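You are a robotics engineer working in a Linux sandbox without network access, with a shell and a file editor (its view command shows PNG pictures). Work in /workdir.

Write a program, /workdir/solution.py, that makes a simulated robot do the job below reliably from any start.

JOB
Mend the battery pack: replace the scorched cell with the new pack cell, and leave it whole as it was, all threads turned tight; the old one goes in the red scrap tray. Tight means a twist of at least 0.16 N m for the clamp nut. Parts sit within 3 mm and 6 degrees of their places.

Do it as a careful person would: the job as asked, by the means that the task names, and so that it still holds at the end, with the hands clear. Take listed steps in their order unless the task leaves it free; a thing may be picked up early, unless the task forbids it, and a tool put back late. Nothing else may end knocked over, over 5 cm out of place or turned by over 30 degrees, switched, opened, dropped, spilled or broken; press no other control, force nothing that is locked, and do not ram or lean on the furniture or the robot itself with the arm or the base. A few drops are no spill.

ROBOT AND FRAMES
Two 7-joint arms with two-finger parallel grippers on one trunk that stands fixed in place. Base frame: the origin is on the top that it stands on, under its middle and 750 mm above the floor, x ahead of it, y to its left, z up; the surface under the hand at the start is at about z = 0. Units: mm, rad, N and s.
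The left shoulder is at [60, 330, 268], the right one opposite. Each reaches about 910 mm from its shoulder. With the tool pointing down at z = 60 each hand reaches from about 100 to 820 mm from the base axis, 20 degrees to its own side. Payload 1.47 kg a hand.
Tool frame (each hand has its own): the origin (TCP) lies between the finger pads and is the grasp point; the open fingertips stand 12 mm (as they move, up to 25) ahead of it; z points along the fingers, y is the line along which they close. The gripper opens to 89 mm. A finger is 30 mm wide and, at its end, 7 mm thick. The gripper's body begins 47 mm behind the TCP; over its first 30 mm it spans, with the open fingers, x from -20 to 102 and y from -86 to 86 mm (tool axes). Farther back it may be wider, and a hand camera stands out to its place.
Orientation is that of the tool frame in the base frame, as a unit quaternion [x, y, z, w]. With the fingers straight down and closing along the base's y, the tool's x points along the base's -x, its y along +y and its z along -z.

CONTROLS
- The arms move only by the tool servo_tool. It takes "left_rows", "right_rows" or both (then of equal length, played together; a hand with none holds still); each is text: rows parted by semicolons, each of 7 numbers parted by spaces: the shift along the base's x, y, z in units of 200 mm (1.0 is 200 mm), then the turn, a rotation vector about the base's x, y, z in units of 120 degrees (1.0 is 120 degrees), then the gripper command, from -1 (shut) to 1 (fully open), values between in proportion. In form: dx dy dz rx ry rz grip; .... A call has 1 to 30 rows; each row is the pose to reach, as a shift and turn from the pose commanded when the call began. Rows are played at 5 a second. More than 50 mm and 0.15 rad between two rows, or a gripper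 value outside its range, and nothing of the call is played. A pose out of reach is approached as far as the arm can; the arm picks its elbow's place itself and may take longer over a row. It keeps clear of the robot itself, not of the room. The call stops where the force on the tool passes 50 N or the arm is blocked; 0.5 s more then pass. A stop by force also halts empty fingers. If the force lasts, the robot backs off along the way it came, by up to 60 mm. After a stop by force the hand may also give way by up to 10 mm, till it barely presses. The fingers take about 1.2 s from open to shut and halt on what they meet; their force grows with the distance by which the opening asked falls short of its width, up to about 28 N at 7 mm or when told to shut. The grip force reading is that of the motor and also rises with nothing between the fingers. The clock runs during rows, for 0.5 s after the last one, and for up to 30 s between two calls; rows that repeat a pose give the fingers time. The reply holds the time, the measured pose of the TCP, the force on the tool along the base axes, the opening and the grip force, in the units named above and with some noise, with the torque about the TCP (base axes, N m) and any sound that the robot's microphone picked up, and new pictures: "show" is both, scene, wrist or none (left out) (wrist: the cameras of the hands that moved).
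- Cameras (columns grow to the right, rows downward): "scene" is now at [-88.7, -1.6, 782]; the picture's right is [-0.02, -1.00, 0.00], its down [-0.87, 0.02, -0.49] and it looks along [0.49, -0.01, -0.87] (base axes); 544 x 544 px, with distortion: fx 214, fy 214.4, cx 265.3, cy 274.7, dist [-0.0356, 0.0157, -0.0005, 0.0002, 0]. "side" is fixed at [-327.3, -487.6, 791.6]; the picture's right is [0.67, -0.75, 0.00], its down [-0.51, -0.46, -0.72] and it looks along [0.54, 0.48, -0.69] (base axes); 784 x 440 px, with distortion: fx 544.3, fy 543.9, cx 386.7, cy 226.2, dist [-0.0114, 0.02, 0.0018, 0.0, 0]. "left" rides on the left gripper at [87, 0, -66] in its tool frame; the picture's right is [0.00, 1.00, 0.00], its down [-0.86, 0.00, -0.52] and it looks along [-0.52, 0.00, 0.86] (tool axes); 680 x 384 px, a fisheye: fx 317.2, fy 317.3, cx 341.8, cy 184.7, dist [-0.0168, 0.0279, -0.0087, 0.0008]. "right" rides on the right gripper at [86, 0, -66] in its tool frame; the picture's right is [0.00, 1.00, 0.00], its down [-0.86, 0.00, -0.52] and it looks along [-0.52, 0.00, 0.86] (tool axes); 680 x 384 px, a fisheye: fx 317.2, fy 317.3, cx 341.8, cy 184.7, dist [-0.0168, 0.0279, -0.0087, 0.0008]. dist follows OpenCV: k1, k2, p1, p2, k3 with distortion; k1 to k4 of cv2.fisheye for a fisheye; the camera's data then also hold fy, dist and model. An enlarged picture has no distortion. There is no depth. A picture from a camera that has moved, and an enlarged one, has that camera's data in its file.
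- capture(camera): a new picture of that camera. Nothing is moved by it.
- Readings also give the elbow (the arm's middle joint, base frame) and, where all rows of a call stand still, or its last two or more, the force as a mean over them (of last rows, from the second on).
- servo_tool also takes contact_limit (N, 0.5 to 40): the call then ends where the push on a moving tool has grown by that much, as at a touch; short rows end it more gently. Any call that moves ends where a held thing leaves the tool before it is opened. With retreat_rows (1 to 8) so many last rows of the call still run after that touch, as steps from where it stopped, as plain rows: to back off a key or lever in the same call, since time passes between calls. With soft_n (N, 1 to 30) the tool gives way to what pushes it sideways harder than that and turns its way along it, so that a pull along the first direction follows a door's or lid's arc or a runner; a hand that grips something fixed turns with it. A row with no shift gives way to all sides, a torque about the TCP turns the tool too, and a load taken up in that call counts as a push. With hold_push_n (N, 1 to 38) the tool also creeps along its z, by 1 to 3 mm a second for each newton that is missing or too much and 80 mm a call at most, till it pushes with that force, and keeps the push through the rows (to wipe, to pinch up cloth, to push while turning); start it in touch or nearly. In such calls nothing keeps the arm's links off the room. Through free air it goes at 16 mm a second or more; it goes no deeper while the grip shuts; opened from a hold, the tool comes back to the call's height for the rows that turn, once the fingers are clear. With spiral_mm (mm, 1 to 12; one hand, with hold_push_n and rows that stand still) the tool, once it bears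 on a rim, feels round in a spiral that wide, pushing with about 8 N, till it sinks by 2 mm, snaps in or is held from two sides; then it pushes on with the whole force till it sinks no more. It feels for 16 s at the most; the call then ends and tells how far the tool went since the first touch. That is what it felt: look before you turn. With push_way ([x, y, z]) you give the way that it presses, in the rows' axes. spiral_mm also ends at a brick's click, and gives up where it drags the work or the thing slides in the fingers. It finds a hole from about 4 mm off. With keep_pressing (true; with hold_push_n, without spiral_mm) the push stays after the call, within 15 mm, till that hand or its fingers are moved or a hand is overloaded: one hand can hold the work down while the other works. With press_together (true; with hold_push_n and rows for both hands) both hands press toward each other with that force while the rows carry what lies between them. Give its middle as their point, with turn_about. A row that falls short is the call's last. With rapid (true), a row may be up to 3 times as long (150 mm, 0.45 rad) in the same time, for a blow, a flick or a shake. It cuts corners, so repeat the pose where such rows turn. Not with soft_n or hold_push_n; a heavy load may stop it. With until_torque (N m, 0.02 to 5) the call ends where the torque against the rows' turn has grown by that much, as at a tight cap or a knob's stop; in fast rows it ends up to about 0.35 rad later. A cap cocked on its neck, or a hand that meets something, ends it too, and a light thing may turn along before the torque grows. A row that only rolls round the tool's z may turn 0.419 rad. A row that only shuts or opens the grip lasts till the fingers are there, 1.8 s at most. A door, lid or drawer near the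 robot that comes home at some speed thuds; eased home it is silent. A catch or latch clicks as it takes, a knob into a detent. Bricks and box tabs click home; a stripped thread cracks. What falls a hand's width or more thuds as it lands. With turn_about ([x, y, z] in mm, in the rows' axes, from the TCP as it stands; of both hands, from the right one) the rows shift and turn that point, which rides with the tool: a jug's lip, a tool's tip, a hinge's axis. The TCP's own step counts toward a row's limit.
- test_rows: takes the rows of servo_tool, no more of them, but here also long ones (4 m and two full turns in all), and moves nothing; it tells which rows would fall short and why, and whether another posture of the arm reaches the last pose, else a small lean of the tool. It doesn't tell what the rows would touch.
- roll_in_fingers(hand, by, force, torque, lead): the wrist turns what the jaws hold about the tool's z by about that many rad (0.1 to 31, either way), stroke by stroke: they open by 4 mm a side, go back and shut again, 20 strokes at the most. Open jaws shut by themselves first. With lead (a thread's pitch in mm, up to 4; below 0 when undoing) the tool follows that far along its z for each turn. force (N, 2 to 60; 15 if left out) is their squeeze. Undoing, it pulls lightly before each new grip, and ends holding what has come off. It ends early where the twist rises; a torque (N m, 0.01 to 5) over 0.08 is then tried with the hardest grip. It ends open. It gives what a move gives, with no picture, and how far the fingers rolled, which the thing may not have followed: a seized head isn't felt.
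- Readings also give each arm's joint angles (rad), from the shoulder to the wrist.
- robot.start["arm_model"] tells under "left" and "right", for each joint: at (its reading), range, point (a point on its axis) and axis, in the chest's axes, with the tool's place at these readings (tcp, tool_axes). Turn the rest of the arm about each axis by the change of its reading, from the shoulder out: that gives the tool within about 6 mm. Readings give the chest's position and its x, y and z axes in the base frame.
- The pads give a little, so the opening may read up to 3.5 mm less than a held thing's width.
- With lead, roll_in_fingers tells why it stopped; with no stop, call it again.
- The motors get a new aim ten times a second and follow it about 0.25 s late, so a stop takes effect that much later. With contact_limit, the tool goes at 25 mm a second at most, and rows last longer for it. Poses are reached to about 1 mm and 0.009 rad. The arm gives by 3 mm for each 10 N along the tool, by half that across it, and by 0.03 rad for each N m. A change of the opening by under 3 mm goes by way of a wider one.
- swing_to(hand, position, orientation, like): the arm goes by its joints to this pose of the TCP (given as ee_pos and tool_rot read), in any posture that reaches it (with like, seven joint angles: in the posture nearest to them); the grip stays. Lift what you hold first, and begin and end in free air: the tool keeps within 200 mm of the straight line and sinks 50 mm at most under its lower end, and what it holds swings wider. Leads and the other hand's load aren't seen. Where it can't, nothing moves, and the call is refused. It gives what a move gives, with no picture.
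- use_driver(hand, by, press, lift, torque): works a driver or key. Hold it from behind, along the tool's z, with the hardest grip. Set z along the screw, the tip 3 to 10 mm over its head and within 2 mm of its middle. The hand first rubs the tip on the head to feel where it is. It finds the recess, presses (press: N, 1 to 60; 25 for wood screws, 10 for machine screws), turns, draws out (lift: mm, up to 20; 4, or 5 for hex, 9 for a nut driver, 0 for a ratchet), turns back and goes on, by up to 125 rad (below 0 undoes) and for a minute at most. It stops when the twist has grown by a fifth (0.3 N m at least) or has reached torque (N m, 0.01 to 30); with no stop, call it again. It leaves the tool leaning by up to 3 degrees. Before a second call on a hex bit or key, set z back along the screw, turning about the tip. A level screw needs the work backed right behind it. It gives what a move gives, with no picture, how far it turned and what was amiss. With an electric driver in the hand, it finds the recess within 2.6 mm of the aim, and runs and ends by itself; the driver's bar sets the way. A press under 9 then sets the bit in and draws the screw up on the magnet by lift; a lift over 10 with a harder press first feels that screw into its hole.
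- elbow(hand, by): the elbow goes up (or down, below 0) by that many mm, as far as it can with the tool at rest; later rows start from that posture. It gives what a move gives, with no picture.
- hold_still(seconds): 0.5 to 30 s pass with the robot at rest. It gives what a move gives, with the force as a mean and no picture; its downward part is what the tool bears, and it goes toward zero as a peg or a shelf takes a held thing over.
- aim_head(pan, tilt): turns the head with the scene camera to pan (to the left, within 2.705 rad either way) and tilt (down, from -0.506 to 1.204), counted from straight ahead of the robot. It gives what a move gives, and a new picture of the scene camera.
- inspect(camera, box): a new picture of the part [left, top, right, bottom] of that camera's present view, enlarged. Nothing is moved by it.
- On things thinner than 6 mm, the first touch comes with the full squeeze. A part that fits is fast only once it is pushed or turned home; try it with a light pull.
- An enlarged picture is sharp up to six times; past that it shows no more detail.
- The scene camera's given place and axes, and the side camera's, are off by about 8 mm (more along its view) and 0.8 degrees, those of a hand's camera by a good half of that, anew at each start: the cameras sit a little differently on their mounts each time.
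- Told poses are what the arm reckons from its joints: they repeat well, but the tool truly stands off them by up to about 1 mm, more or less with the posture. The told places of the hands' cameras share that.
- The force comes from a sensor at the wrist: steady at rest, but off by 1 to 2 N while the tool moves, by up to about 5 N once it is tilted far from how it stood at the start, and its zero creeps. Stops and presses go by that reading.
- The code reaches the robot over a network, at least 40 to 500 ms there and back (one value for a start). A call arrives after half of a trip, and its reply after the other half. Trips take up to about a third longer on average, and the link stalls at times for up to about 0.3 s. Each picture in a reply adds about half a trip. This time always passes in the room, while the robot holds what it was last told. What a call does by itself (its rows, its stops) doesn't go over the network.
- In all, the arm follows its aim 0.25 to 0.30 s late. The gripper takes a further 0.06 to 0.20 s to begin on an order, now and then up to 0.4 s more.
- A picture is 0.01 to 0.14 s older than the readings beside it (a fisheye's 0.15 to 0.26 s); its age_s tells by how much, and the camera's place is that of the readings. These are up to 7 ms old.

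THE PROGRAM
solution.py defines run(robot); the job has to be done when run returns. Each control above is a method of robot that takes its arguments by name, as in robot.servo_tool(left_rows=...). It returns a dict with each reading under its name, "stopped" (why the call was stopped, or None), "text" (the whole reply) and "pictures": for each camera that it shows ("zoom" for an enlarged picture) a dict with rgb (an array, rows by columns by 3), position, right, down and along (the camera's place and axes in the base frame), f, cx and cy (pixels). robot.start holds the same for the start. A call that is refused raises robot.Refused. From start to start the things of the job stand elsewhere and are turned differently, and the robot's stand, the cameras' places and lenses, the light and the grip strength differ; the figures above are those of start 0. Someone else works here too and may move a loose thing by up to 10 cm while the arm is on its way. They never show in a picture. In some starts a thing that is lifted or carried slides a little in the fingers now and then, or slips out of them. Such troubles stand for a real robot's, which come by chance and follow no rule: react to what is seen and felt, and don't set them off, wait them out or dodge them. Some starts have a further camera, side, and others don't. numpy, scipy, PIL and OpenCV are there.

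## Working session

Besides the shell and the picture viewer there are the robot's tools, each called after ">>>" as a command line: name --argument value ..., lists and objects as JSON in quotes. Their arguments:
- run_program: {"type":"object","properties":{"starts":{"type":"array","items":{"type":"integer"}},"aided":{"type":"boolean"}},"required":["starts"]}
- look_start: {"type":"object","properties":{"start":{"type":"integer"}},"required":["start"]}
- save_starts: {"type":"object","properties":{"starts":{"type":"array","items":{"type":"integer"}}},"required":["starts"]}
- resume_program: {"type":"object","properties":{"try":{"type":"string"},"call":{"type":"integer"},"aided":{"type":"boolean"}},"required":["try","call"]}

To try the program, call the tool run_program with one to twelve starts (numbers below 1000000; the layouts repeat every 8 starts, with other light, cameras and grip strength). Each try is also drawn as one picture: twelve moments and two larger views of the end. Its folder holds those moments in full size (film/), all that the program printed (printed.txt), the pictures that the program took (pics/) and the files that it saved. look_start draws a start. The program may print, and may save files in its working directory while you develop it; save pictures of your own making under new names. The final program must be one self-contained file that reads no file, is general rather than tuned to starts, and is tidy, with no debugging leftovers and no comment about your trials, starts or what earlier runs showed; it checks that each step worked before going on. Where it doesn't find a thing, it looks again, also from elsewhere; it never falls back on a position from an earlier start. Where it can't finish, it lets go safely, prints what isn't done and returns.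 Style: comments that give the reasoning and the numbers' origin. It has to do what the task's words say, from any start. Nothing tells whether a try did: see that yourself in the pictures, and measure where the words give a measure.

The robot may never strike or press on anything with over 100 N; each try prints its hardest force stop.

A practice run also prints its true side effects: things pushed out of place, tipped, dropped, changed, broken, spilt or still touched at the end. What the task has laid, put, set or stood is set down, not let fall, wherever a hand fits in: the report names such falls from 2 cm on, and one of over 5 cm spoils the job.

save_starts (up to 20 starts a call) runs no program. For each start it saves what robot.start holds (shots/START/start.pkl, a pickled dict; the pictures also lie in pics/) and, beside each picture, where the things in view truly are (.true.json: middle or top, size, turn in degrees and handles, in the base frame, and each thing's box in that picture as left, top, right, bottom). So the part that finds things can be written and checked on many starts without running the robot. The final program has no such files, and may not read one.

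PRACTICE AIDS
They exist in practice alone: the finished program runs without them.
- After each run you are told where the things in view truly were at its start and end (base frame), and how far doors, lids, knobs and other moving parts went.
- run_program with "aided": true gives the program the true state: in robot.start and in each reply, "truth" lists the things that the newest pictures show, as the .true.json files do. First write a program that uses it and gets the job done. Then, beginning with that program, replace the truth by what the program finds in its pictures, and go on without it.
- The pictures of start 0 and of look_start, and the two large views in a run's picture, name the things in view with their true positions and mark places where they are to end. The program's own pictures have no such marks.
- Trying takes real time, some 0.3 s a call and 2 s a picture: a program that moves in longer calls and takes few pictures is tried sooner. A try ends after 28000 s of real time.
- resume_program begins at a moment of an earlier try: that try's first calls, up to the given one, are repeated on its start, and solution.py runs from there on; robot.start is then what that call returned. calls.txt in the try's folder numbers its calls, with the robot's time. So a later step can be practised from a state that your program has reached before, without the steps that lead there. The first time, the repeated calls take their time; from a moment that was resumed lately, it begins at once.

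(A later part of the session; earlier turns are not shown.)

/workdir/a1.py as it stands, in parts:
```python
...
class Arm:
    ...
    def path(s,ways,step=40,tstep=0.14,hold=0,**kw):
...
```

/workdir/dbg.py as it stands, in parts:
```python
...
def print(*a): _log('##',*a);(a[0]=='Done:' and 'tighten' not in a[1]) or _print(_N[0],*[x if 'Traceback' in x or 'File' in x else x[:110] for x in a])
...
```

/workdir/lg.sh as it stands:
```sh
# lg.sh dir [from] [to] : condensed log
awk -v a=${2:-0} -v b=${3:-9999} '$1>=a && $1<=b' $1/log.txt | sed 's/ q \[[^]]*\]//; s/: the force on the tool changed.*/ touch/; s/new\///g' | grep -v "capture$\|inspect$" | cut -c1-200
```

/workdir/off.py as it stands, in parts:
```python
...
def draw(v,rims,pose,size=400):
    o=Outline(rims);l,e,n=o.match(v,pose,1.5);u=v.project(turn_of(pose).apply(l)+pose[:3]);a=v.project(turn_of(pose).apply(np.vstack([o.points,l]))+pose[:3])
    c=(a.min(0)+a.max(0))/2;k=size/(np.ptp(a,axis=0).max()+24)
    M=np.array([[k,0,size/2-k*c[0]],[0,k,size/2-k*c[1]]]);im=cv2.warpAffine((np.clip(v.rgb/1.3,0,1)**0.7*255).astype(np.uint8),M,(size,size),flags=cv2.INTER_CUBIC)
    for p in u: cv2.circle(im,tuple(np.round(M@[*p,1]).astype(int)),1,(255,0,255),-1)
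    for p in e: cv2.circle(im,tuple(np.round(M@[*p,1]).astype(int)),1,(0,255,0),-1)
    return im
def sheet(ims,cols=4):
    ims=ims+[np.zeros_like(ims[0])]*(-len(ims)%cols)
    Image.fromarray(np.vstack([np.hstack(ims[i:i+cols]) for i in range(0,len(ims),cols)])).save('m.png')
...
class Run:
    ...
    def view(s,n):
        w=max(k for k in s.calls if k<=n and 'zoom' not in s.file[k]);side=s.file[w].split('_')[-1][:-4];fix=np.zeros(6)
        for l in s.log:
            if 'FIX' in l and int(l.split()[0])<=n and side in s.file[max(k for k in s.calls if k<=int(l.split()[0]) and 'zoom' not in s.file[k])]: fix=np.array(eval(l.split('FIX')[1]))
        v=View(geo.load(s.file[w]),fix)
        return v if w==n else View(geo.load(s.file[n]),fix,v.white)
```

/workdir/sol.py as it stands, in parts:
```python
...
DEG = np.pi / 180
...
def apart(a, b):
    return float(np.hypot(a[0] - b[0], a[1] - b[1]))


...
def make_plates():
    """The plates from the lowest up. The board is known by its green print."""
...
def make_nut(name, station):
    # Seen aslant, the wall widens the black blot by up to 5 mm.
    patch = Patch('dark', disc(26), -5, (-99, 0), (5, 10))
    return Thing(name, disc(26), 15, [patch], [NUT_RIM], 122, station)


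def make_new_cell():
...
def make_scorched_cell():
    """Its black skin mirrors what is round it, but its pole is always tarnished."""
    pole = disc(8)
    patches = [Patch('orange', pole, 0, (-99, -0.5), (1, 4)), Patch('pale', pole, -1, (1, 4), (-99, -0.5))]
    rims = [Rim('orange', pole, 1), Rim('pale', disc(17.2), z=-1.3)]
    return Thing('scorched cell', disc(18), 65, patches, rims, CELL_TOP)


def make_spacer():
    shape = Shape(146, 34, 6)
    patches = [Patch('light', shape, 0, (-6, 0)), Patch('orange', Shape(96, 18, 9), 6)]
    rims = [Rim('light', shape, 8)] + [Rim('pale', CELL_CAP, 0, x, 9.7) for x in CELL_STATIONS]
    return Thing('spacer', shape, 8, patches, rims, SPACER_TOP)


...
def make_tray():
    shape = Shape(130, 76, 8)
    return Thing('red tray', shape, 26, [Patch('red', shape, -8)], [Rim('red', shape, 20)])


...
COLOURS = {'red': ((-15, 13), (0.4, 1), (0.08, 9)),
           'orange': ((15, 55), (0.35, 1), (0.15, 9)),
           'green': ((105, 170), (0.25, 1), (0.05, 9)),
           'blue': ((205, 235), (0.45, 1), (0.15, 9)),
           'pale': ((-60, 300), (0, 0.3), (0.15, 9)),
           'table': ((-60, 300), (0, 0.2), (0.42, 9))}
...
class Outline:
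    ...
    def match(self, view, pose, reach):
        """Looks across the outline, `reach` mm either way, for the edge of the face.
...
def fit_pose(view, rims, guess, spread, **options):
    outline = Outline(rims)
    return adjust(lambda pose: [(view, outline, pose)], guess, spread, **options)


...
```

```bash
cd /workdir; bash lg.sh runs/030_start59 0 12; echo; bash lg.sh runs/030_start59 165 215; cat off.py
```

```text
0 t0 KEY (376, 113, 356) /workdir/runs/030_start59
1 t1 get_ready/unwind l [375.6 112.8 399.6] f [-0.1 0.1 0. ] tq 0.0 w 88.8 g 0.0  
2 t5 get_ready/unwind l [330.4 330.4 400. ] f [-0.2 -0.1 0.3] tq 0.01 w 88.8 g 0.1  
3 t7 get_ready/unwind r [ 458.7 -213.3 399.9] f [-0.3 -0.5 0.4] tq 0.01 w 88.8 g 0.1  
4 t11 get_ready/unwind r [ 329.6 -330.3 400. ] f [-0.1 -0.5 0.1] tq 0.0 w 88.8 g 0.0  
5 t12 get_ready/find_pack_and_leaflet aim_head
5 t12 ## Done: finding the pack
5 t12 ## Trying again: there is no way for the left hand
6 t16 back_off/set_opening l [330.5 330.3 399.8] f [0. 0.1 0.1] tq 0.01 w 59.9 g 0.1  
7 t18 back_off l [329.9 330.4 440.1] f [-0.3 0. -0.2] tq 0.0 w 59.9 g 0.0  
7 t18 ROUTE [330. 330. 440. 0. -0.] [212. 153. 375. -44. -0.] [ 94. -24. 310. -88. 0.]
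8 t22 survey/calibrate/_travel2/travel l [ 93.2 -24.3 309.6] f [-0.4 -0.6 -0.1] tq 0.0 w 70.0 g 0.1  
11 t26 survey/calibrate/_travel2/travel l [103.7 -9.1 195. ] f [-0.2 -0.3 -0.4] tq 0.01 w 70.0 g 0.1  

165 t453 take_off/see_pack/locate/lookouts/_travel2/travel r [106.8 -10.8 186.2] f [ 0.1 -0.6 0.1] tq 0.0 w 53.5 g 0.0  
166 t455 take_off/see_pack/locate/lookouts/_travel2/travel r [107.1 -11. 186.2] f [ 0. -0.3 0.1] tq 0.0 w 53.5 g 0.0  
168 t455 SIGHT protection board [107.3 -11.8 97. 91.4 0. ] 0.99 0.99 0.99 0.99 ERR [ 0.3 -0.8 -3. ] 0.4 tilt 0
169 t458 take_off/take/reach_down/_travel2/travel r [107.1 -12.3 139.9] f [ 0. -0.3 0. ] tq 0.01 w 42.0 g 0.0  
170 t460 take_off/take/reach_down/settle r [107.1 -12.3 140. ] f [-0. -0.2 0.2] tq 0.0 w 42.0 g 0.1  
171 t463 take_off/take/reach_down/feel r [108. -12.9 114.7] f [-0.3 -0.1 0.2] tq 0.02 w 42.0 g 0.1  
172 t464 take_off/take/grasp/set_opening r [107.7 -12. 114.4] f [-0.2 -0.4 0.3] tq 0.01 w 33.9 g 27.6  
173 t466 take_off/take/lift_load/lift_out r [107.5 -12. 116.3] f [-0.2 -0.5 -0.2] tq 0.01 w 33.9 g 28.0  
174 t468 take_off/take/lift_load/lift_out r [107.6 -12.1 119.3] f [-0.2 -0.4 -0.2] tq 0.01 w 33.9 g 27.8  
175 t470 take_off/take/lift_load/lift_out r [107.3 -12.3 155.7] f [-0.1 -0.3 -0.3] tq 0.0 w 33.9 g 28.0  
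175 t470 ROUTE [107. -12. 166. 91. 0.] [ 185. -213. 166. 1. 0.] [ 443. -534. 166. -90. 0.]
175 t470 ## INJECT protection board [ 340.2 -405.3 165.9 -53.7 0. ]
176 t478 take_off/park/set_down/_travel2/p2 r [ 340.9 -405.2 165.4] f [-0.1 -0.6 0.3] tq 0.0 w 38.9 g 0.0  ['heard: thud']
177 t480 take_off/park/set_down/_travel2/set_opening r [ 340.9 -405.2 165.4] f [-0.3 -0.4 0.3] tq 0.0 w 0.0 g 22.8  
177 t480 ## Trying again: the protection board slipped out of the fingers
178 t481 back_off/set_opening r [ 340.9 -405.2 165.4] f [-0.3 -0.4 0.2] tq 0.0 w 8.1 g 0.1  
179 t483 back_off r [ 340.2 -405.5 206.2] f [-0.1 -0.3 0.1] tq 0.0 w 8.1 g 0.1  
180 t485 look_for/locate/lookouts/_travel2/travel r [ 341.4 -405.4 237.9] f [-0.3 -0.3 0.1] tq 0.0 w 54.3 g 0.1  
182 t485 SIGHT protection board False 0.00 0.00 0.00 0.00 0.00 0.00 0.00 0.00 False
183 t490 look_for/locate/lookouts/_travel2/travel r [ 341.7 -404.6 397.8] f [-0.4 -0.3 0.4] tq 0.01 w 54.3 g 0.1  
185 t490 SIGHT protection board False 0.00 0.00 0.00 0.00 0.00 0.00 0.00 0.00 False
185 t490 ROUTE [ 341. -405. 398. -53. 0.] [ 381. -368. 364. -53. 0.] [ 420. -330. 330. -53. 0.]
186 t494 look_for/locate/lookouts/_travel2/travel r [ 420.5 -330. 329.6] f [ 0.3 -0.1 0. ] tq 0.01 w 54.3 g 0.0  
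188 t494 SIGHT protection board False 0.00 0.00 0.00 0.00 0.00 0.00 0.00 0.00 False
188 t494 ROUTE [ 420. -330. 330. -53. 0.] [ 325. -330. 330. -53. 0.] [ 230. -330. 330. -53. 0.]
189 t499 look_for/locate/lookouts/_travel2/travel r [ 230. -329.9 328.9] f [-0.7 -0.4 0. ] tq 0.0 w 54.3 g 0.1  
191 t499 SIGHT protection board False 0.00 0.00 0.00 0.00 0.00 0.00 0.00 0.00 False
191 t499 ROUTE [ 230. -330. 330. -53. 0.] [ 240. -425. 330. -53. 0.] [ 250. -520. 330. -53. 0.]
192 t504 look_for/locate/lookouts/_travel2/travel r [ 250.2 -520.3 329.5] f [-0. -0.8 0.3] tq 0.0 w 54.3 g 0.0  
194 t504 SIGHT protection board False 0.00 0.00 0.00 0.00 0.00 0.00 0.00 0.00 False
194 t504 ROUTE [ 250. -520. 330. -53. 0.] [ 350. -530. 330. -53. 0.] [ 450. -540. 330. -53. 0.]
195 t508 look_for/locate/lookouts/_travel2/travel r [ 450.2 -539.3 329.3] f [ 0.2 -0.4 0.2] tq 0.01 w 54.3 g 0.0  
197 t508 SIGHT protection board False 0.00 0.00 0.00 0.00 0.00 0.00 0.00 0.00 False
197 t508 ROUTE [ 450. -540. 330. -53. 0.] [ 285. -335. 330. -53. 0.] [ 120. -130. 330. -53. 0.]
198 t515 look_for/locate/lookouts/_travel2/travel r [ 120.4 -129.9 329.5] f [-0.6 -0.1 0. ] tq 0.0 w 54.3 g 0.0  
200 t515 SIGHT protection board False 0.00 0.00 0.00 0.00 0.00 0.00 0.00 0.00 False
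200 t515 ROUTE [ 120. -130. 330. -53. 0.] [120. 0. 330. -53. 0.] [120. 130. 330. -53. 0.]
201 t521 look_for/locate/lookouts/_travel2/travel r [120.4 130. 329.2] f [-0.1 0.1 0.2] tq 0.0 w 54.3 g 0.1  
208 t521 SIGHT protection board [203.1 256.5 116.9 249.2 -13.4] 0.32 0.57 0.00 0.00 0.00 ERR [-115.9 612.5 105.9] -69.8 tilt 180
208 t521 ROUTE [120. 130. 330. -53. 0.] [162. 193. 268. 8. 0.] [203. 256. 207. 69. 0.]
209 t533 look_for/locate/_travel2/travel r [203.9 256.4 206.2] f [-0. -0.1 0.1] tq 0.0 w 54.3 g 0.1  
212 t533 SIGHT protection board False 0.19 0.23 0.00 0.00 0.00 False
212 t533 ROUTE [203. 256. 231. 69. 0.] [ 177. -157. 303. 35. 0.] [ 330. -330. 400. 0. 0.]
213 t541 look_for/locate/lookouts/use/_travel2/travel r [ 330.4 -330.1 399.5] f [ 0.2 -0.6 0.6] tq 0.0 w 59.9 g 0.0  
213 t541 ROUTE [330. 330. 400. 0. 0.] [219. 279. 290. -44. 0.] [107. -12. 179. -89. 0.]
214 t546 look_for/locate/lookouts/use/_travel2/travel l [106.3 -12.1 179.1] f [ 0. -0.7 0.4] tq 0.01 w 45.6 g 0.0  
import glob,sys,time,json,numpy as np,cv2
from PIL import Image
import geo
from sol import *
np.set_printoptions(precision=2,suppress=True,linewidth=200)
def pics(s,tag): return [geo.load(f) for f in sorted(glob.glob(f'runs/016_start{s}/v???_{tag}.png'))]
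def true(c,name,near=None):
    ts=[t for t in c['truth'] if t['name']==name];near=c['tcp'] if near is None else near
    t=min(ts,key=lambda t:np.linalg.norm(np.array(t['centre'])-near));return np.array([*t['centre'][:2],t['foot_top_z'][1]-2*(name=='protection board'),t['yaw']*DEG,0,0])
def diff(p,t): return np.r_[p[:3]-t[:3],wrap(p[3]-t[3],np.pi)/DEG,p[4:]/DEG]
def draw(v,rims,pose,size=400):
    o=Outline(rims);l,e,n=o.match(v,pose,1.5);u=v.project(turn_of(pose).apply(l)+pose[:3]);a=v.project(turn_of(pose).apply(np.vstack([o.points,l]))+pose[:3])
    c=(a.min(0)+a.max(0))/2;k=size/(np.ptp(a,axis=0).max()+24)
    M=np.array([[k,0,size/2-k*c[0]],[0,k,size/2-k*c[1]]]);im=cv2.warpAffine((np.clip(v.rgb/1.3,0,1)**0.7*255).astype(np.uint8),M,(size,size),flags=cv2.INTER_CUBIC)
    for p in u: cv2.circle(im,tuple(np.round(M@[*p,1]).astype(int)),1,(255,0,255),-1)
    for p in e: cv2.circle(im,tuple(np.round(M@[*p,1]).astype(int)),1,(0,255,0),-1)
    return im
def sheet(ims,cols=4):
    ims=ims+[np.zeros_like(ims[0])]*(-len(ims)%cols)
    Image.fromarray(np.vstack([np.hstack(ims[i:i+cols]) for i in range(0,len(ims),cols)])).save('m.png')
import re
class Run:
    def __init__(s,d):
        s.d=d;s.log=open(d+'/log.txt').read().split('\n');files=[f for f in sorted(glob.glob(d+'/pics/*.png'),key=lambda f:int(f.split('/')[-1].split('_')[0])) if '/000_' not in f]
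        s.calls=[int(l.split()[0]) for l in s.log if l.endswith(('capture','inspect','aim_head'))];s.file=dict(zip(s.calls,files))
    def view(s,n):
        w=max(k for k in s.calls if k<=n and 'zoom' not in s.file[k]);side=s.file[w].split('_')[-1][:-4];fix=np.zeros(6)
        for l in s.log:
            if 'FIX' in l and int(l.split()[0])<=n and side in s.file[max(k for k in s.calls if k<=int(l.split()[0]) and 'zoom' not in s.file[k])]: fix=np.array(eval(l.split('FIX')[1]))
        v=View(geo.load(s.file[w]),fix)
        return v if w==n else View(geo.load(s.file[n]),fix,v.white)
```

```bash
cd /workdir; bash lg.sh runs/030_start56 236 360 | grep "##\|SIGHT\|grasp" | cut -c1-170; echo;  bash lg.sh runs/030_start59 215 290 | grep "##\|SIGHT\|grasp"| cut -c1-170
```

```text
236 t469 take_off/take/grasp/set_opening r [125. 41.1 114.3] f [-1. -0.3 0.3] tq 0.05 w 34.0 g 28.2  
239 t474 ## INJECT protection board [ 240.6 -248. 153.3 -25. 0. ]
241 t482 ## Trying again: the protection board slipped out of the fingers
247 t487 SIGHT protection board False 0.05 0.22 0.01 0.02 0.02 False
250 t490 SIGHT protection board False 0.00 0.00 0.00 0.00 0.00 0.00 0.00 0.00 False
253 t494 SIGHT protection board False 0.00 0.00 0.00 0.01 0.00 0.00 0.00 0.00 False
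256 t497 SIGHT protection board False 0.00 0.00 0.00 0.00 0.00 0.00 0.00 0.00 False
259 t502 SIGHT protection board [ 183.3 -195.9 8. 308.9 -0. ] 0.93 0.94 0.94 ERR [-1.7 3.1 -3. ] -0.1 tilt 0
262 t507 SIGHT protection board False 0.33 0.38 0.30 0.32 0.36 False
265 t511 SIGHT protection board False 0.09 0.09 0.09 0.09 0.00 False
268 t514 SIGHT protection board [ 183.8 -193.8 8. 308.8 -0. ] 0.83 0.80 0.83 0.82 ERR [-1.2 5.2 -3. ] -0.2 tilt 0
271 t520 SIGHT protection board [ 184.3 -198.4 8. 309. -0. ] 0.36 0.39 0.38 0.36 0.38 ERR [-0.7 0.6 -3. ] 0.0 tilt 0
274 t522 SIGHT protection board [ 184.3 -198.2 8. 308.9 -0. ] 0.38 0.40 0.40 0.39 0.35 ERR [-0.7 0.8 -3. ] -0.1 tilt 0
279 t526 SIGHT protection board False 0.18 0.26 0.26 0.19 0.18 False
279 t526 ## Trying again: the protection board has been moved
284 t533 SIGHT protection board False 0.33 0.34 0.32 0.33 0.34 False
287 t536 SIGHT protection board False 0.18 0.19 0.16 0.17 0.06 False
290 t539 SIGHT protection board False 0.00 0.00 0.00 0.00 0.00 False
293 t543 SIGHT protection board False 0.06 0.12 0.10 0.12 0.03 False
296 t547 SIGHT protection board [ 183.8 -195.5 8. 308.9 -0. ] 0.99 0.99 0.97 0.99 ERR [-1.2 3.5 -3. ] -0.1 tilt 0
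299 t551 SIGHT protection board [ 184.2 -198.1 8. 309. -0. ] 0.38 0.40 0.39 0.39 0.35 ERR [-0.8 0.9 -3. ] -0.0 tilt 0
304 t555 SIGHT protection board False 0.18 0.26 0.22 0.19 0.19 False
304 t555 ## Trying again: the protection board has been moved
309 t561 SIGHT protection board [ 184.3 -198. 8. 309. -0. ] 0.40 0.40 0.38 0.39 0.38 ERR [-0.7 1. -3. ] -0.0 tilt 0
314 t565 SIGHT protection board False 0.17 0.26 0.26 0.20 0.18 False
314 t565 ## Trying again: the protection board has been moved
319 t572 SIGHT protection board False 0.31 0.36 0.33 0.35 0.36 False
322 t574 SIGHT protection board False 0.17 0.19 0.18 0.19 0.01 False
325 t578 SIGHT protection board False 0.00 0.00 0.00 0.00 0.00 False
328 t582 SIGHT protection board False 0.17 0.18 0.15 0.12 0.06 False
331 t585 SIGHT protection board [ 183.6 -195.8 8. 308.9 -0. ] 0.98 0.98 0.98 0.99 ERR [-1.4 3.2 -3. ] -0.1 tilt 0
334 t590 SIGHT protection board False 0.31 0.34 0.31 0.30 0.34 False
337 t594 SIGHT protection board False 0.00 0.00 0.00 0.00 0.00 False
345 t600 SIGHT protection board [198.9 274.4 59.6 292.6 -2.1] 0.33 0.50 0.00 0.00 0.00 ERR [ 13.9 473.4 48.6] -16.4 tilt 0
349 t606 SIGHT protection board [204.5 296.8 34.3 293.4 4.3] 0.40 0.50 0.12 0.17 0.11 ERR [ 19.5 495.8 23.3] -15.6 tilt 0
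353 t609 SIGHT protection board [205.7 297.6 39.7 293.4 0. ] 0.44 0.51 0.43 0.44 0.20 ERR [ 20.7 496.6 28.7] -15.6 tilt 0
358 t612 SIGHT protection board [196.9 313.4 8. 293.2 -0. ] 0.33 0.53 0.39 0.47 0.41 ERR [ 11.9 512.4 -3. ] -15.8 tilt 0
358 t612 ## Trying again: the protection board has been moved
358 t612 ## Giving up: it did not work in 5 attempts
358 t612 ## Not done: taking off the protection board; taking off the pressure pad; taking off the bus bar; finding the scorched cell; putting the scorched cell in the re

216 t546 SIGHT pressure pad [107.7 -10.5 89. 91.4 0. ] 0.86 0.86 0.90 0.89 ERR [0.7 0.5 0. ] 0.4 tilt 0
222 t552 SIGHT protection board [237.5 323.2 40.1 247.7 -0.1] 0.19 0.50 0.02 0.02 0.00 ERR [-81.5 679.2 29.1] -71.3 tilt 180
226 t563 SIGHT protection board [217. 324.1 8. 246.6 -0. ] 0.36 0.42 0.08 0.08 0.01 ERR [-102. 680.1 -3. ] -72.4 tilt 180
230 t568 SIGHT protection board [218.7 328.5 16.2 246.8 -0. ] 0.25 0.45 0.35 0.40 0.39 ERR [-100.3 684.5 5.2] -72.2 tilt 180
234 t572 SIGHT protection board [220.9 337.4 29.3 247.6 -0. ] 0.31 0.47 0.40 0.34 0.35 ERR [-98.1 693.4 18.3] -71.4 tilt 180
240 t584 SIGHT protection board [217.9 327.1 16.4 247.7 -0. ] 0.39 0.41 0.34 0.36 0.24 ERR [-101.1 683.1 5.4] -71.3 tilt 180
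240 t584 ## Trying again: the protection board has been moved
246 t597 SIGHT protection board [219.6 333.1 23. 247.6 -0. ] 0.33 0.43 0.41 0.36 0.36 ERR [-99.4 689.1 12. ] -71.4 tilt 180
252 t609 SIGHT protection board [217.5 328.8 22.4 247.4 -0. ] 0.36 0.53 0.52 0.50 0.51 ERR [-101.5 684.8 11.4] -71.6 tilt 180
257 t621 take_off/pick_up/take/grasp/set_opening l [238.6 378.9 42.8] f [-0.2 0.3 0.8] tq 0.02 w 0.0 g 21.7  
257 t621 ## Trying again: the fingers did not close on the protection board
264 t633 SIGHT protection board [220.5 337.4 29.9 247.6 -0. ] 0.36 0.47 0.44 0.44 0.41 ERR [-98.5 693.4 18.9] -71.4 tilt 180
270 t645 SIGHT protection board [217.9 330.8 23.4 247.3 -5.1] 0.38 0.50 0.50 0.34 0.26 ERR [-101.1 686.8 12.4] -71.7 tilt 180
270 t645 ## Trying again: the protection board has been moved
276 t658 SIGHT protection board [220.6 337.6 29.7 247.6 -0. ] 0.17 0.53 0.28 0.38 0.43 ERR [-98.4 693.6 18.7] -71.4 tilt 180
282 t669 SIGHT protection board [217.5 328.2 18.7 247.4 -0. ] 0.36 0.40 0.32 0.33 0.33 ERR [-101.5 684.2 7.7] -71.6 tilt 180
282 t669 ## Trying again: the protection board has been moved
282 t669 ## Giving up: it did not work in 5 attempts
282 t669 ## Not done: taking off the protection board; taking off the pressure pad; taking off the bus bar; finding the scorched cell; putting the scorched cell in the re
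```

```bash
cd /workdir; cat > t16.py <<'E'
from off import *
ims=[]
for d,ns in (('runs/030_start59',[181,184,202]),('runs/030_start60',[]),):
    r=Run(d)
    for n in ns:
        ims.append(np.array(Image.open(r.file[n]).convert('RGB')))
for d in ('runs/030_start60','runs/030_start61','runs/030_start57','runs/030_start58'):
    r=Run(d)
    k=[int(l.split()[0]) for l in r.log if 'INJECT' in l][-1]
    ns=[n for n in r.calls if n>k and 'zoom' not in r.file[n]][:2 if '6' in d[-2:] else 1]
    print(d,k,ns)
    for n in ns: ims.append(np.array(Image.open(r.file[n]).convert('RGB')))
sheet(ims,3)
E
python3 t16.py
```

```text
runs/030_start60 296 [309, 313]
runs/030_start61 250 [256, 262]
runs/030_start57 76 [82]
runs/030_start58 111 [117]
```

View /workdir/m.png

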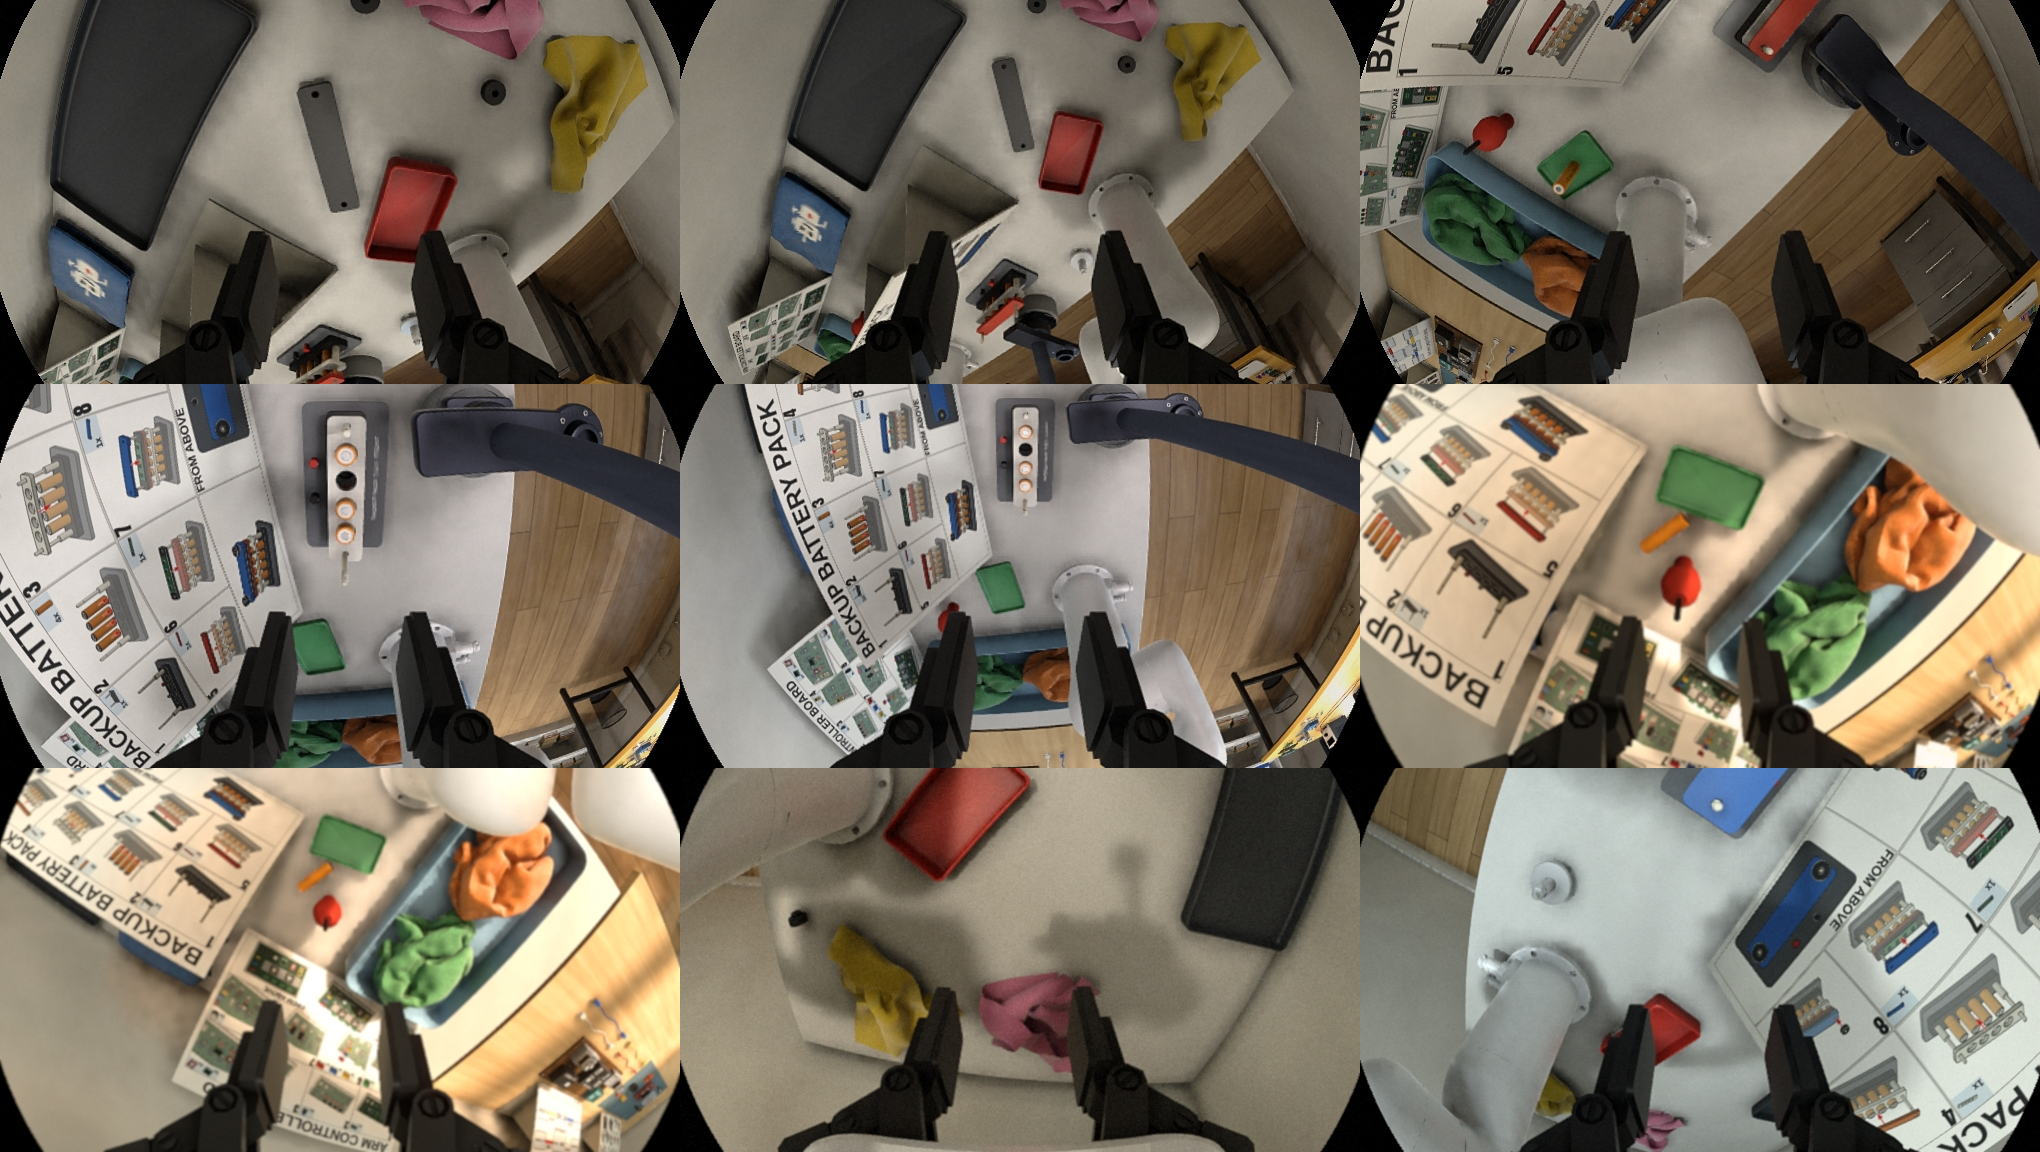

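```bash
cd /workdir; cat > t16.py <<'E'
from off import *
r=Run('runs/030_start56');b=make_plates()[2]
ims=[]
for n in (259,262,271,279,296,304):
    v=r.view(n)
    p,q=fit_pose(v,b.rims,np.array([184.3,-198,8,309*DEG,0,0]),(5,5,5,.1,0,0));print(n,p,q,v.origin)
    ims.append(draw(v,b.rims,p,600))
sheet(ims,3)
E
python3 t16.py
```

```text
259 [ 183.02 -195.8     7.66    5.39    0.      0.  ] 0.9318181818181818 [ 496.72 -367.84  392.62]
262 [ 184.35 -198.09    7.13    5.39    0.      0.  ] 0.3409090909090909 [ 236.13 -263.88  220.62]
271 [ 184.25 -198.23    6.48    5.39    0.      0.  ] 0.36363636363636365 [ 236.43 -262.08  218.92]
279 [ 184.16 -198.11    7.18    5.39    0.      0.  ] 0.17045454545454544 [ 206.1  -228.11  162.57]
296 [ 183.44 -195.26    7.49    5.39    0.      0.  ] 0.9772727272727273 [ 472.74 -398.07  392.31]
304 [ 184.25 -198.04    7.13    5.39    0.      0.  ] 0.19318181818181818 [ 206.39 -227.63  162.18]
```

View /workdir/m.png

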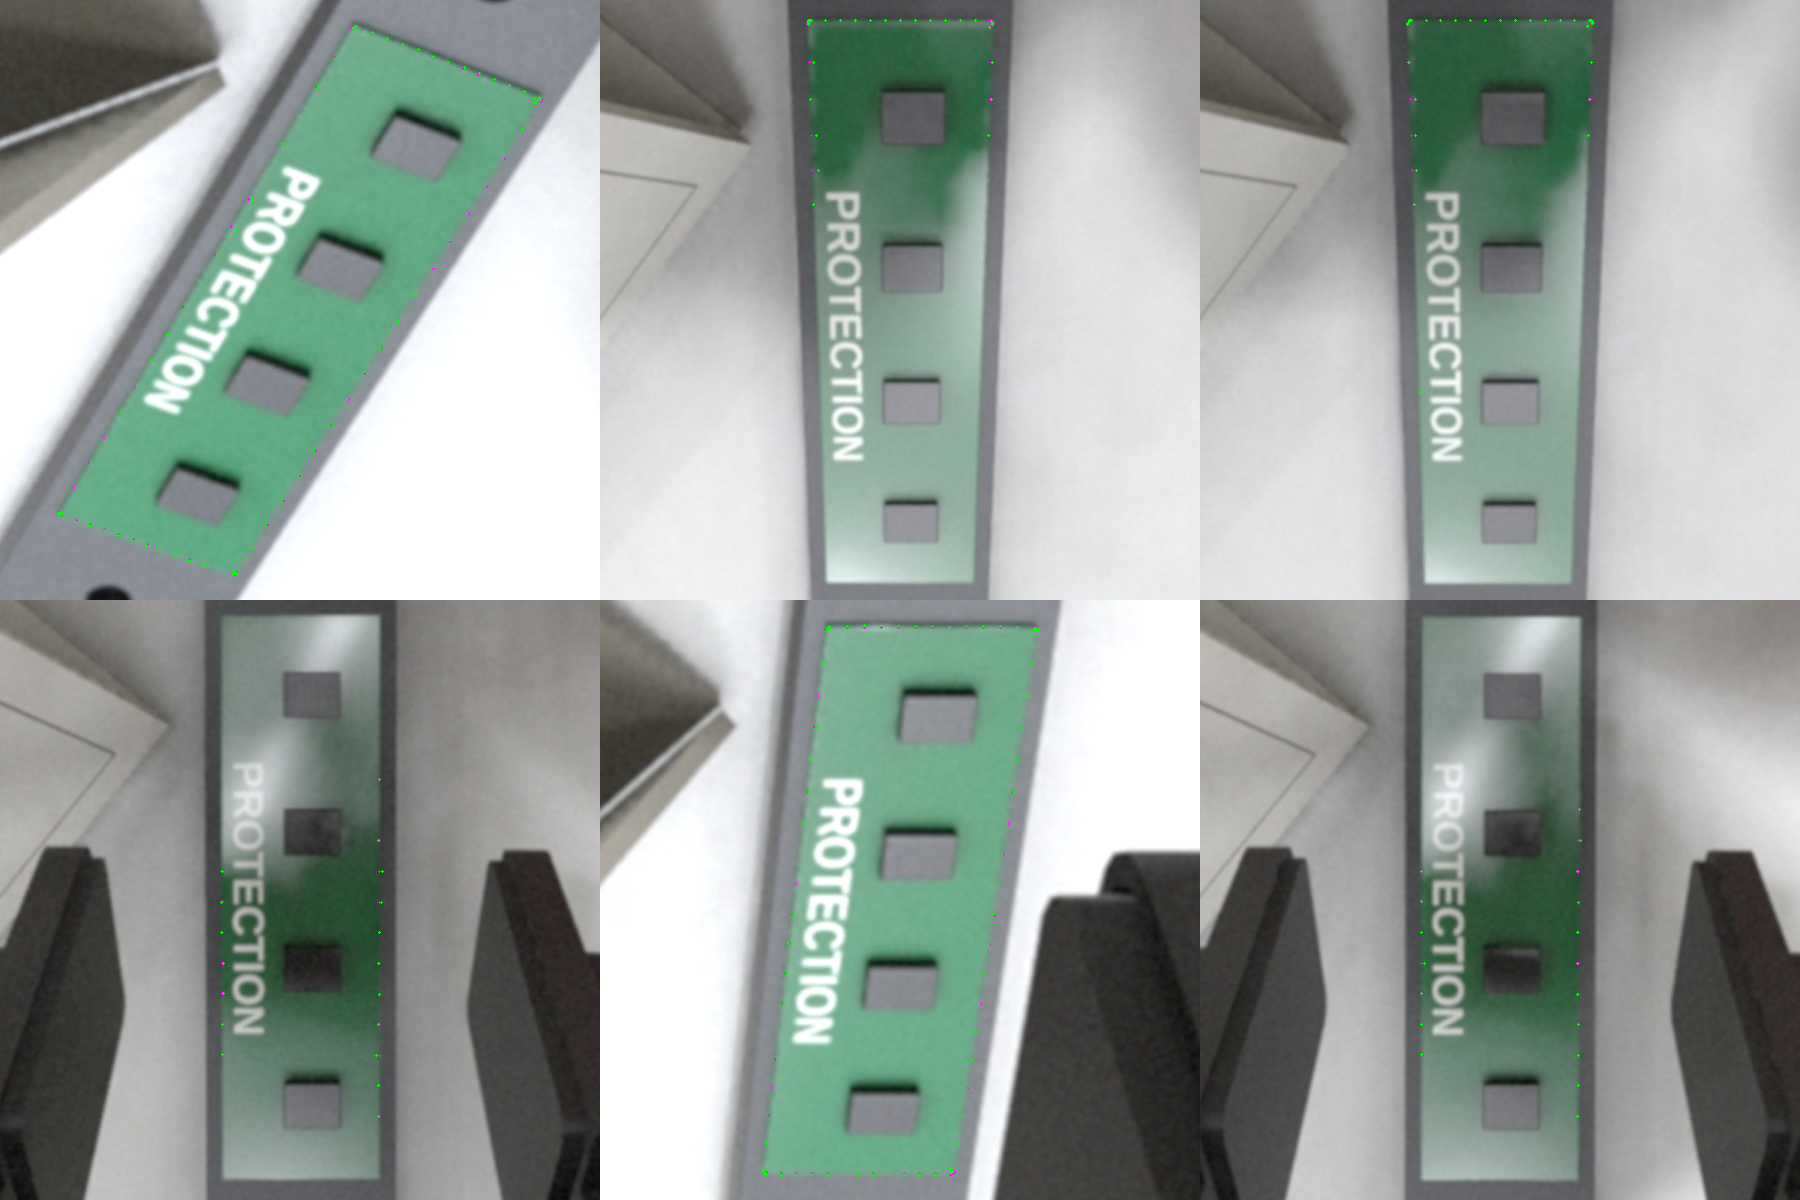

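```bash
cd /workdir; cat > t17.py <<'E'
# re-fit all logged sightings with other colour thresholds
from off import *
import sol,pickle,os
from multiprocessing import Pool
T={t.name:t for t in make_plates()+[make_tray(),make_new_cell(),make_spacer(),make_scorched_cell(),make_nut('left nut',0),make_nut('right nut',0)]}
def items(d,name):
    r=Run(d);out=[]
    for l in r.log:
        m=re.match(r'(\d+) t\d+ SIGHT '+name+r' \[([^\]]*)\].*ERR \[([^\]]*)\]',l)
        if m:
            p=np.array(m[2].split(),float);e=np.array(m[3].split(),float)
            if np.hypot(*e[:2])<6: out.append((d,int(m[1]),np.r_[p[:3],p[3:]*DEG,0]))
    return out
name,colour=sys.argv[1:3];sats=eval(sys.argv[3])
def f(a):
    d,n,p=a;r=Run(d);qs=[]
    if n not in r.file: return None
    v=r.view(n)
    for s in sats:
        c=list(COLOURS[colour]);c[1]=(s,1);COLOURS[colour]=tuple(c);v.masks={}
        p2,q=fit_pose(v,T[name].rims,p+[2,-2,0,.02,0,0],(5,5,5,.1,0,0));qs+=[q,apart(p2,p)]
    return d,n,np.array(qs)
A=[a for d in sorted(glob.glob('runs/02[3-9]*')+glob.glob('runs/03*')) if os.path.exists(d+'/log.txt') for a in items(d,name)]
if 'board' in name: A+=[('runs/030_start56',n,np.array([184.3,-198,8,309*DEG,0,0])) for n in (262,279,304,314)]
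R=[x for x in Pool(8).map(f,A) if x]
Q=np.array([x[2] for x in R]);print(name,len(Q));print(np.percentile(Q,[0,2,10,50,90,100],axis=0))
for x in sorted(R,key=lambda x:x[2][::2].min())[:12]: print(*x)
E
nproc; python3 t17.py "protection board" green "(0.25,0.12,0.08,0.05)"; python3 t17.py "pressure pad" red "(0.4,0.3,0.2)"; python3 t17.py "bus bar" orange "(0.35,0.25,0.18)"; python3 t17.py "lid" blue "(0.45,0.35,0.25)"
```

```text
2
protection board 135
[[0.19 0.02 0.53 0.01 0.5  0.   0.53 0.  ]
 [0.3  0.02 0.59 0.02 0.61 0.02 0.6  0.02]
 [0.58 0.03 0.72 0.04 0.75 0.03 0.67 0.04]
 [0.89 0.13 0.95 0.14 0.95 0.15 0.95 0.15]
 [0.99 0.5  1.   0.52 1.   0.62 1.   0.72]
 [1.   2.82 1.   1.76 1.   1.76 1.   1.76]]
runs/030_start56 279 [0.19 2.82 0.64 0.83 0.92 0.84 0.94 0.86]
runs/030_start56 304 [0.19 2.81 0.61 0.61 0.91 0.63 0.97 0.66]
runs/030_start56 314 [0.19 2.81 0.53 0.82 0.9  0.61 0.95 0.64]
runs/030_start56 262 [0.35 0.13 0.84 0.21 1.   0.23 1.   0.22]
runs/030_start56 271 [0.36 0.15 0.85 0.22 1.   0.19 1.   0.19]
runs/030_start56 274 [0.39 0.19 0.82 0.05 0.94 0.02 0.94 0.02]
runs/030_start56 299 [0.39 0.29 0.77 0.15 0.93 0.16 0.95 0.15]
runs/030_start56 309 [0.4  0.29 0.78 0.14 0.9  0.12 1.   0.12]
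runs/023_start36 144 [0.41 0.82 0.76 0.23 0.76 0.26 0.64 0.46]
runs/029_start52 342 [0.58 0.75 0.55 0.7  0.5  0.61 0.55 0.61]
runs/029_start52 368 [0.52 0.24 0.64 0.91 0.65 1.04 0.65 1.01]
runs/023_start36 302 [0.67 0.56 0.64 0.13 0.61 0.48 0.53 0.96]
pressure pad 106
[[0.62 0.02 0.68 0.01 0.64 0.  ]
 [0.68 0.02 0.69 0.02 0.69 0.02]
 [0.82 0.05 0.82 0.04 0.84 0.04]
 [0.93 0.14 0.93 0.16 0.93 0.17]
 [0.97 0.57 0.97 0.58 0.97 0.53]
 [0.99 1.04 0.99 1.04 0.99 0.86]]
runs/023_start31 149 [0.62 0.66 0.69 0.61 0.69 0.21]
runs/023_start33 283 [0.66 0.23 0.68 0.22 0.64 0.16]
runs/029_start51 331 [0.68 0.48 0.68 0.48 0.68 0.48]
runs/023_start37 149 [0.71 0.79 0.73 0.79 0.76 0.08]
runs/023_start36 290 [0.73 0.12 0.73 0.17 0.73 0.17]
runs/023_start35 153 [0.74 0.1  0.77 0.11 0.78 0.08]
runs/023_start37 268 [0.76 0.39 0.78 0.46 0.77 0.26]
runs/023_start36 146 [0.78 0.02 0.78 0.01 0.78 0.01]
runs/023_start31 164 [0.79 0.87 0.86 0.89 0.86 0.85]
runs/023_start34 269 [0.82 0.42 0.79 0.53 0.88 0.16]
runs/023_start35 286 [0.81 0.07 0.81 0.07 0.86 0.09]
runs/027_start41 337 [0.81 0.06 0.82 0.05 0.82 0.15]
bus bar 102
[[0.73 0.02 0.74 0.02 0.67 0.02]
 [0.76 0.02 0.8  0.03 0.69 0.02]
 [0.81 0.05 0.84 0.05 0.77 0.06]
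 [0.93 0.14 0.94 0.2  0.9  0.24]
 [0.97 0.45 0.97 0.58 0.95 0.67]
 [1.   1.2  1.   1.07 0.98 1.13]]
runs/023_start33 181 [0.89 0.05 0.88 0.03 0.67 0.12]
runs/023_start36 255 [0.88 0.13 0.83 0.09 0.69 0.37]
runs/023_start36 257 [0.8  0.24 0.74 0.76 0.69 0.75]
runs/023_start33 250 [0.94 0.04 0.86 0.04 0.7  0.07]
runs/026_start45 210 [1.   0.11 0.98 0.09 0.7  0.1 ]
runs/026_start46 208 [0.97 0.27 0.98 0.39 0.7  0.52]
runs/023_start34 178 [0.85 0.18 0.88 0.05 0.73 0.02]
runs/027_start38 187 [0.73 0.11 0.8  0.22 0.75 0.16]
runs/023_start36 176 [0.92 0.37 0.86 0.34 0.75 0.51]
runs/023_start36 271 [0.9  0.24 0.85 0.16 0.75 0.12]
runs/026_start38 190 [0.75 0.57 0.82 0.46 0.77 0.43]
runs/026_start45 192 [0.76 0.46 0.82 1.01 0.85 1.04]
lid 263
[[0.57 0.01 0.58 0.01 0.56 0.01]
 [0.62 0.03 0.64 0.03 0.65 0.03]
 [0.71 0.05 0.72 0.04 0.72 0.05]
 [0.82 0.18 0.84 0.19 0.85 0.22]
 [0.97 0.58 0.97 0.63 0.97 0.8 ]
 [1.   1.33 1.   1.32 1.   1.31]]
runs/023_start32 79 [0.59 0.14 0.58 0.04 0.56 0.07]
runs/023_start31 45 [0.57 0.34 0.62 0.33 0.59 0.24]
runs/023_start36 447 [0.59 0.13 0.66 0.25 0.71 0.56]
runs/023_start37 81 [0.62 1.08 0.59 1.07 0.59 0.7 ]
runs/023_start37 44 [0.6  0.29 0.61 0.16 0.63 0.15]
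runs/023_start33 80 [0.66 0.14 0.66 0.16 0.61 0.17]
runs/023_start36 437 [0.62 0.03 0.68 0.19 0.7  0.32]
runs/023_start36 469 [0.62 0.24 0.66 0.33 0.67 0.29]
runs/023_start36 43 [0.63 0.36 0.65 0.08 0.71 0.22]
runs/023_start32 43 [0.67 0.25 0.64 0.36 0.66 0.19]
runs/023_start33 43 [0.68 0.13 0.64 0.11 0.7  0.21]
runs/023_start36 79 [0.64 0.1  0.67 0.03 0.67 0.02]
```

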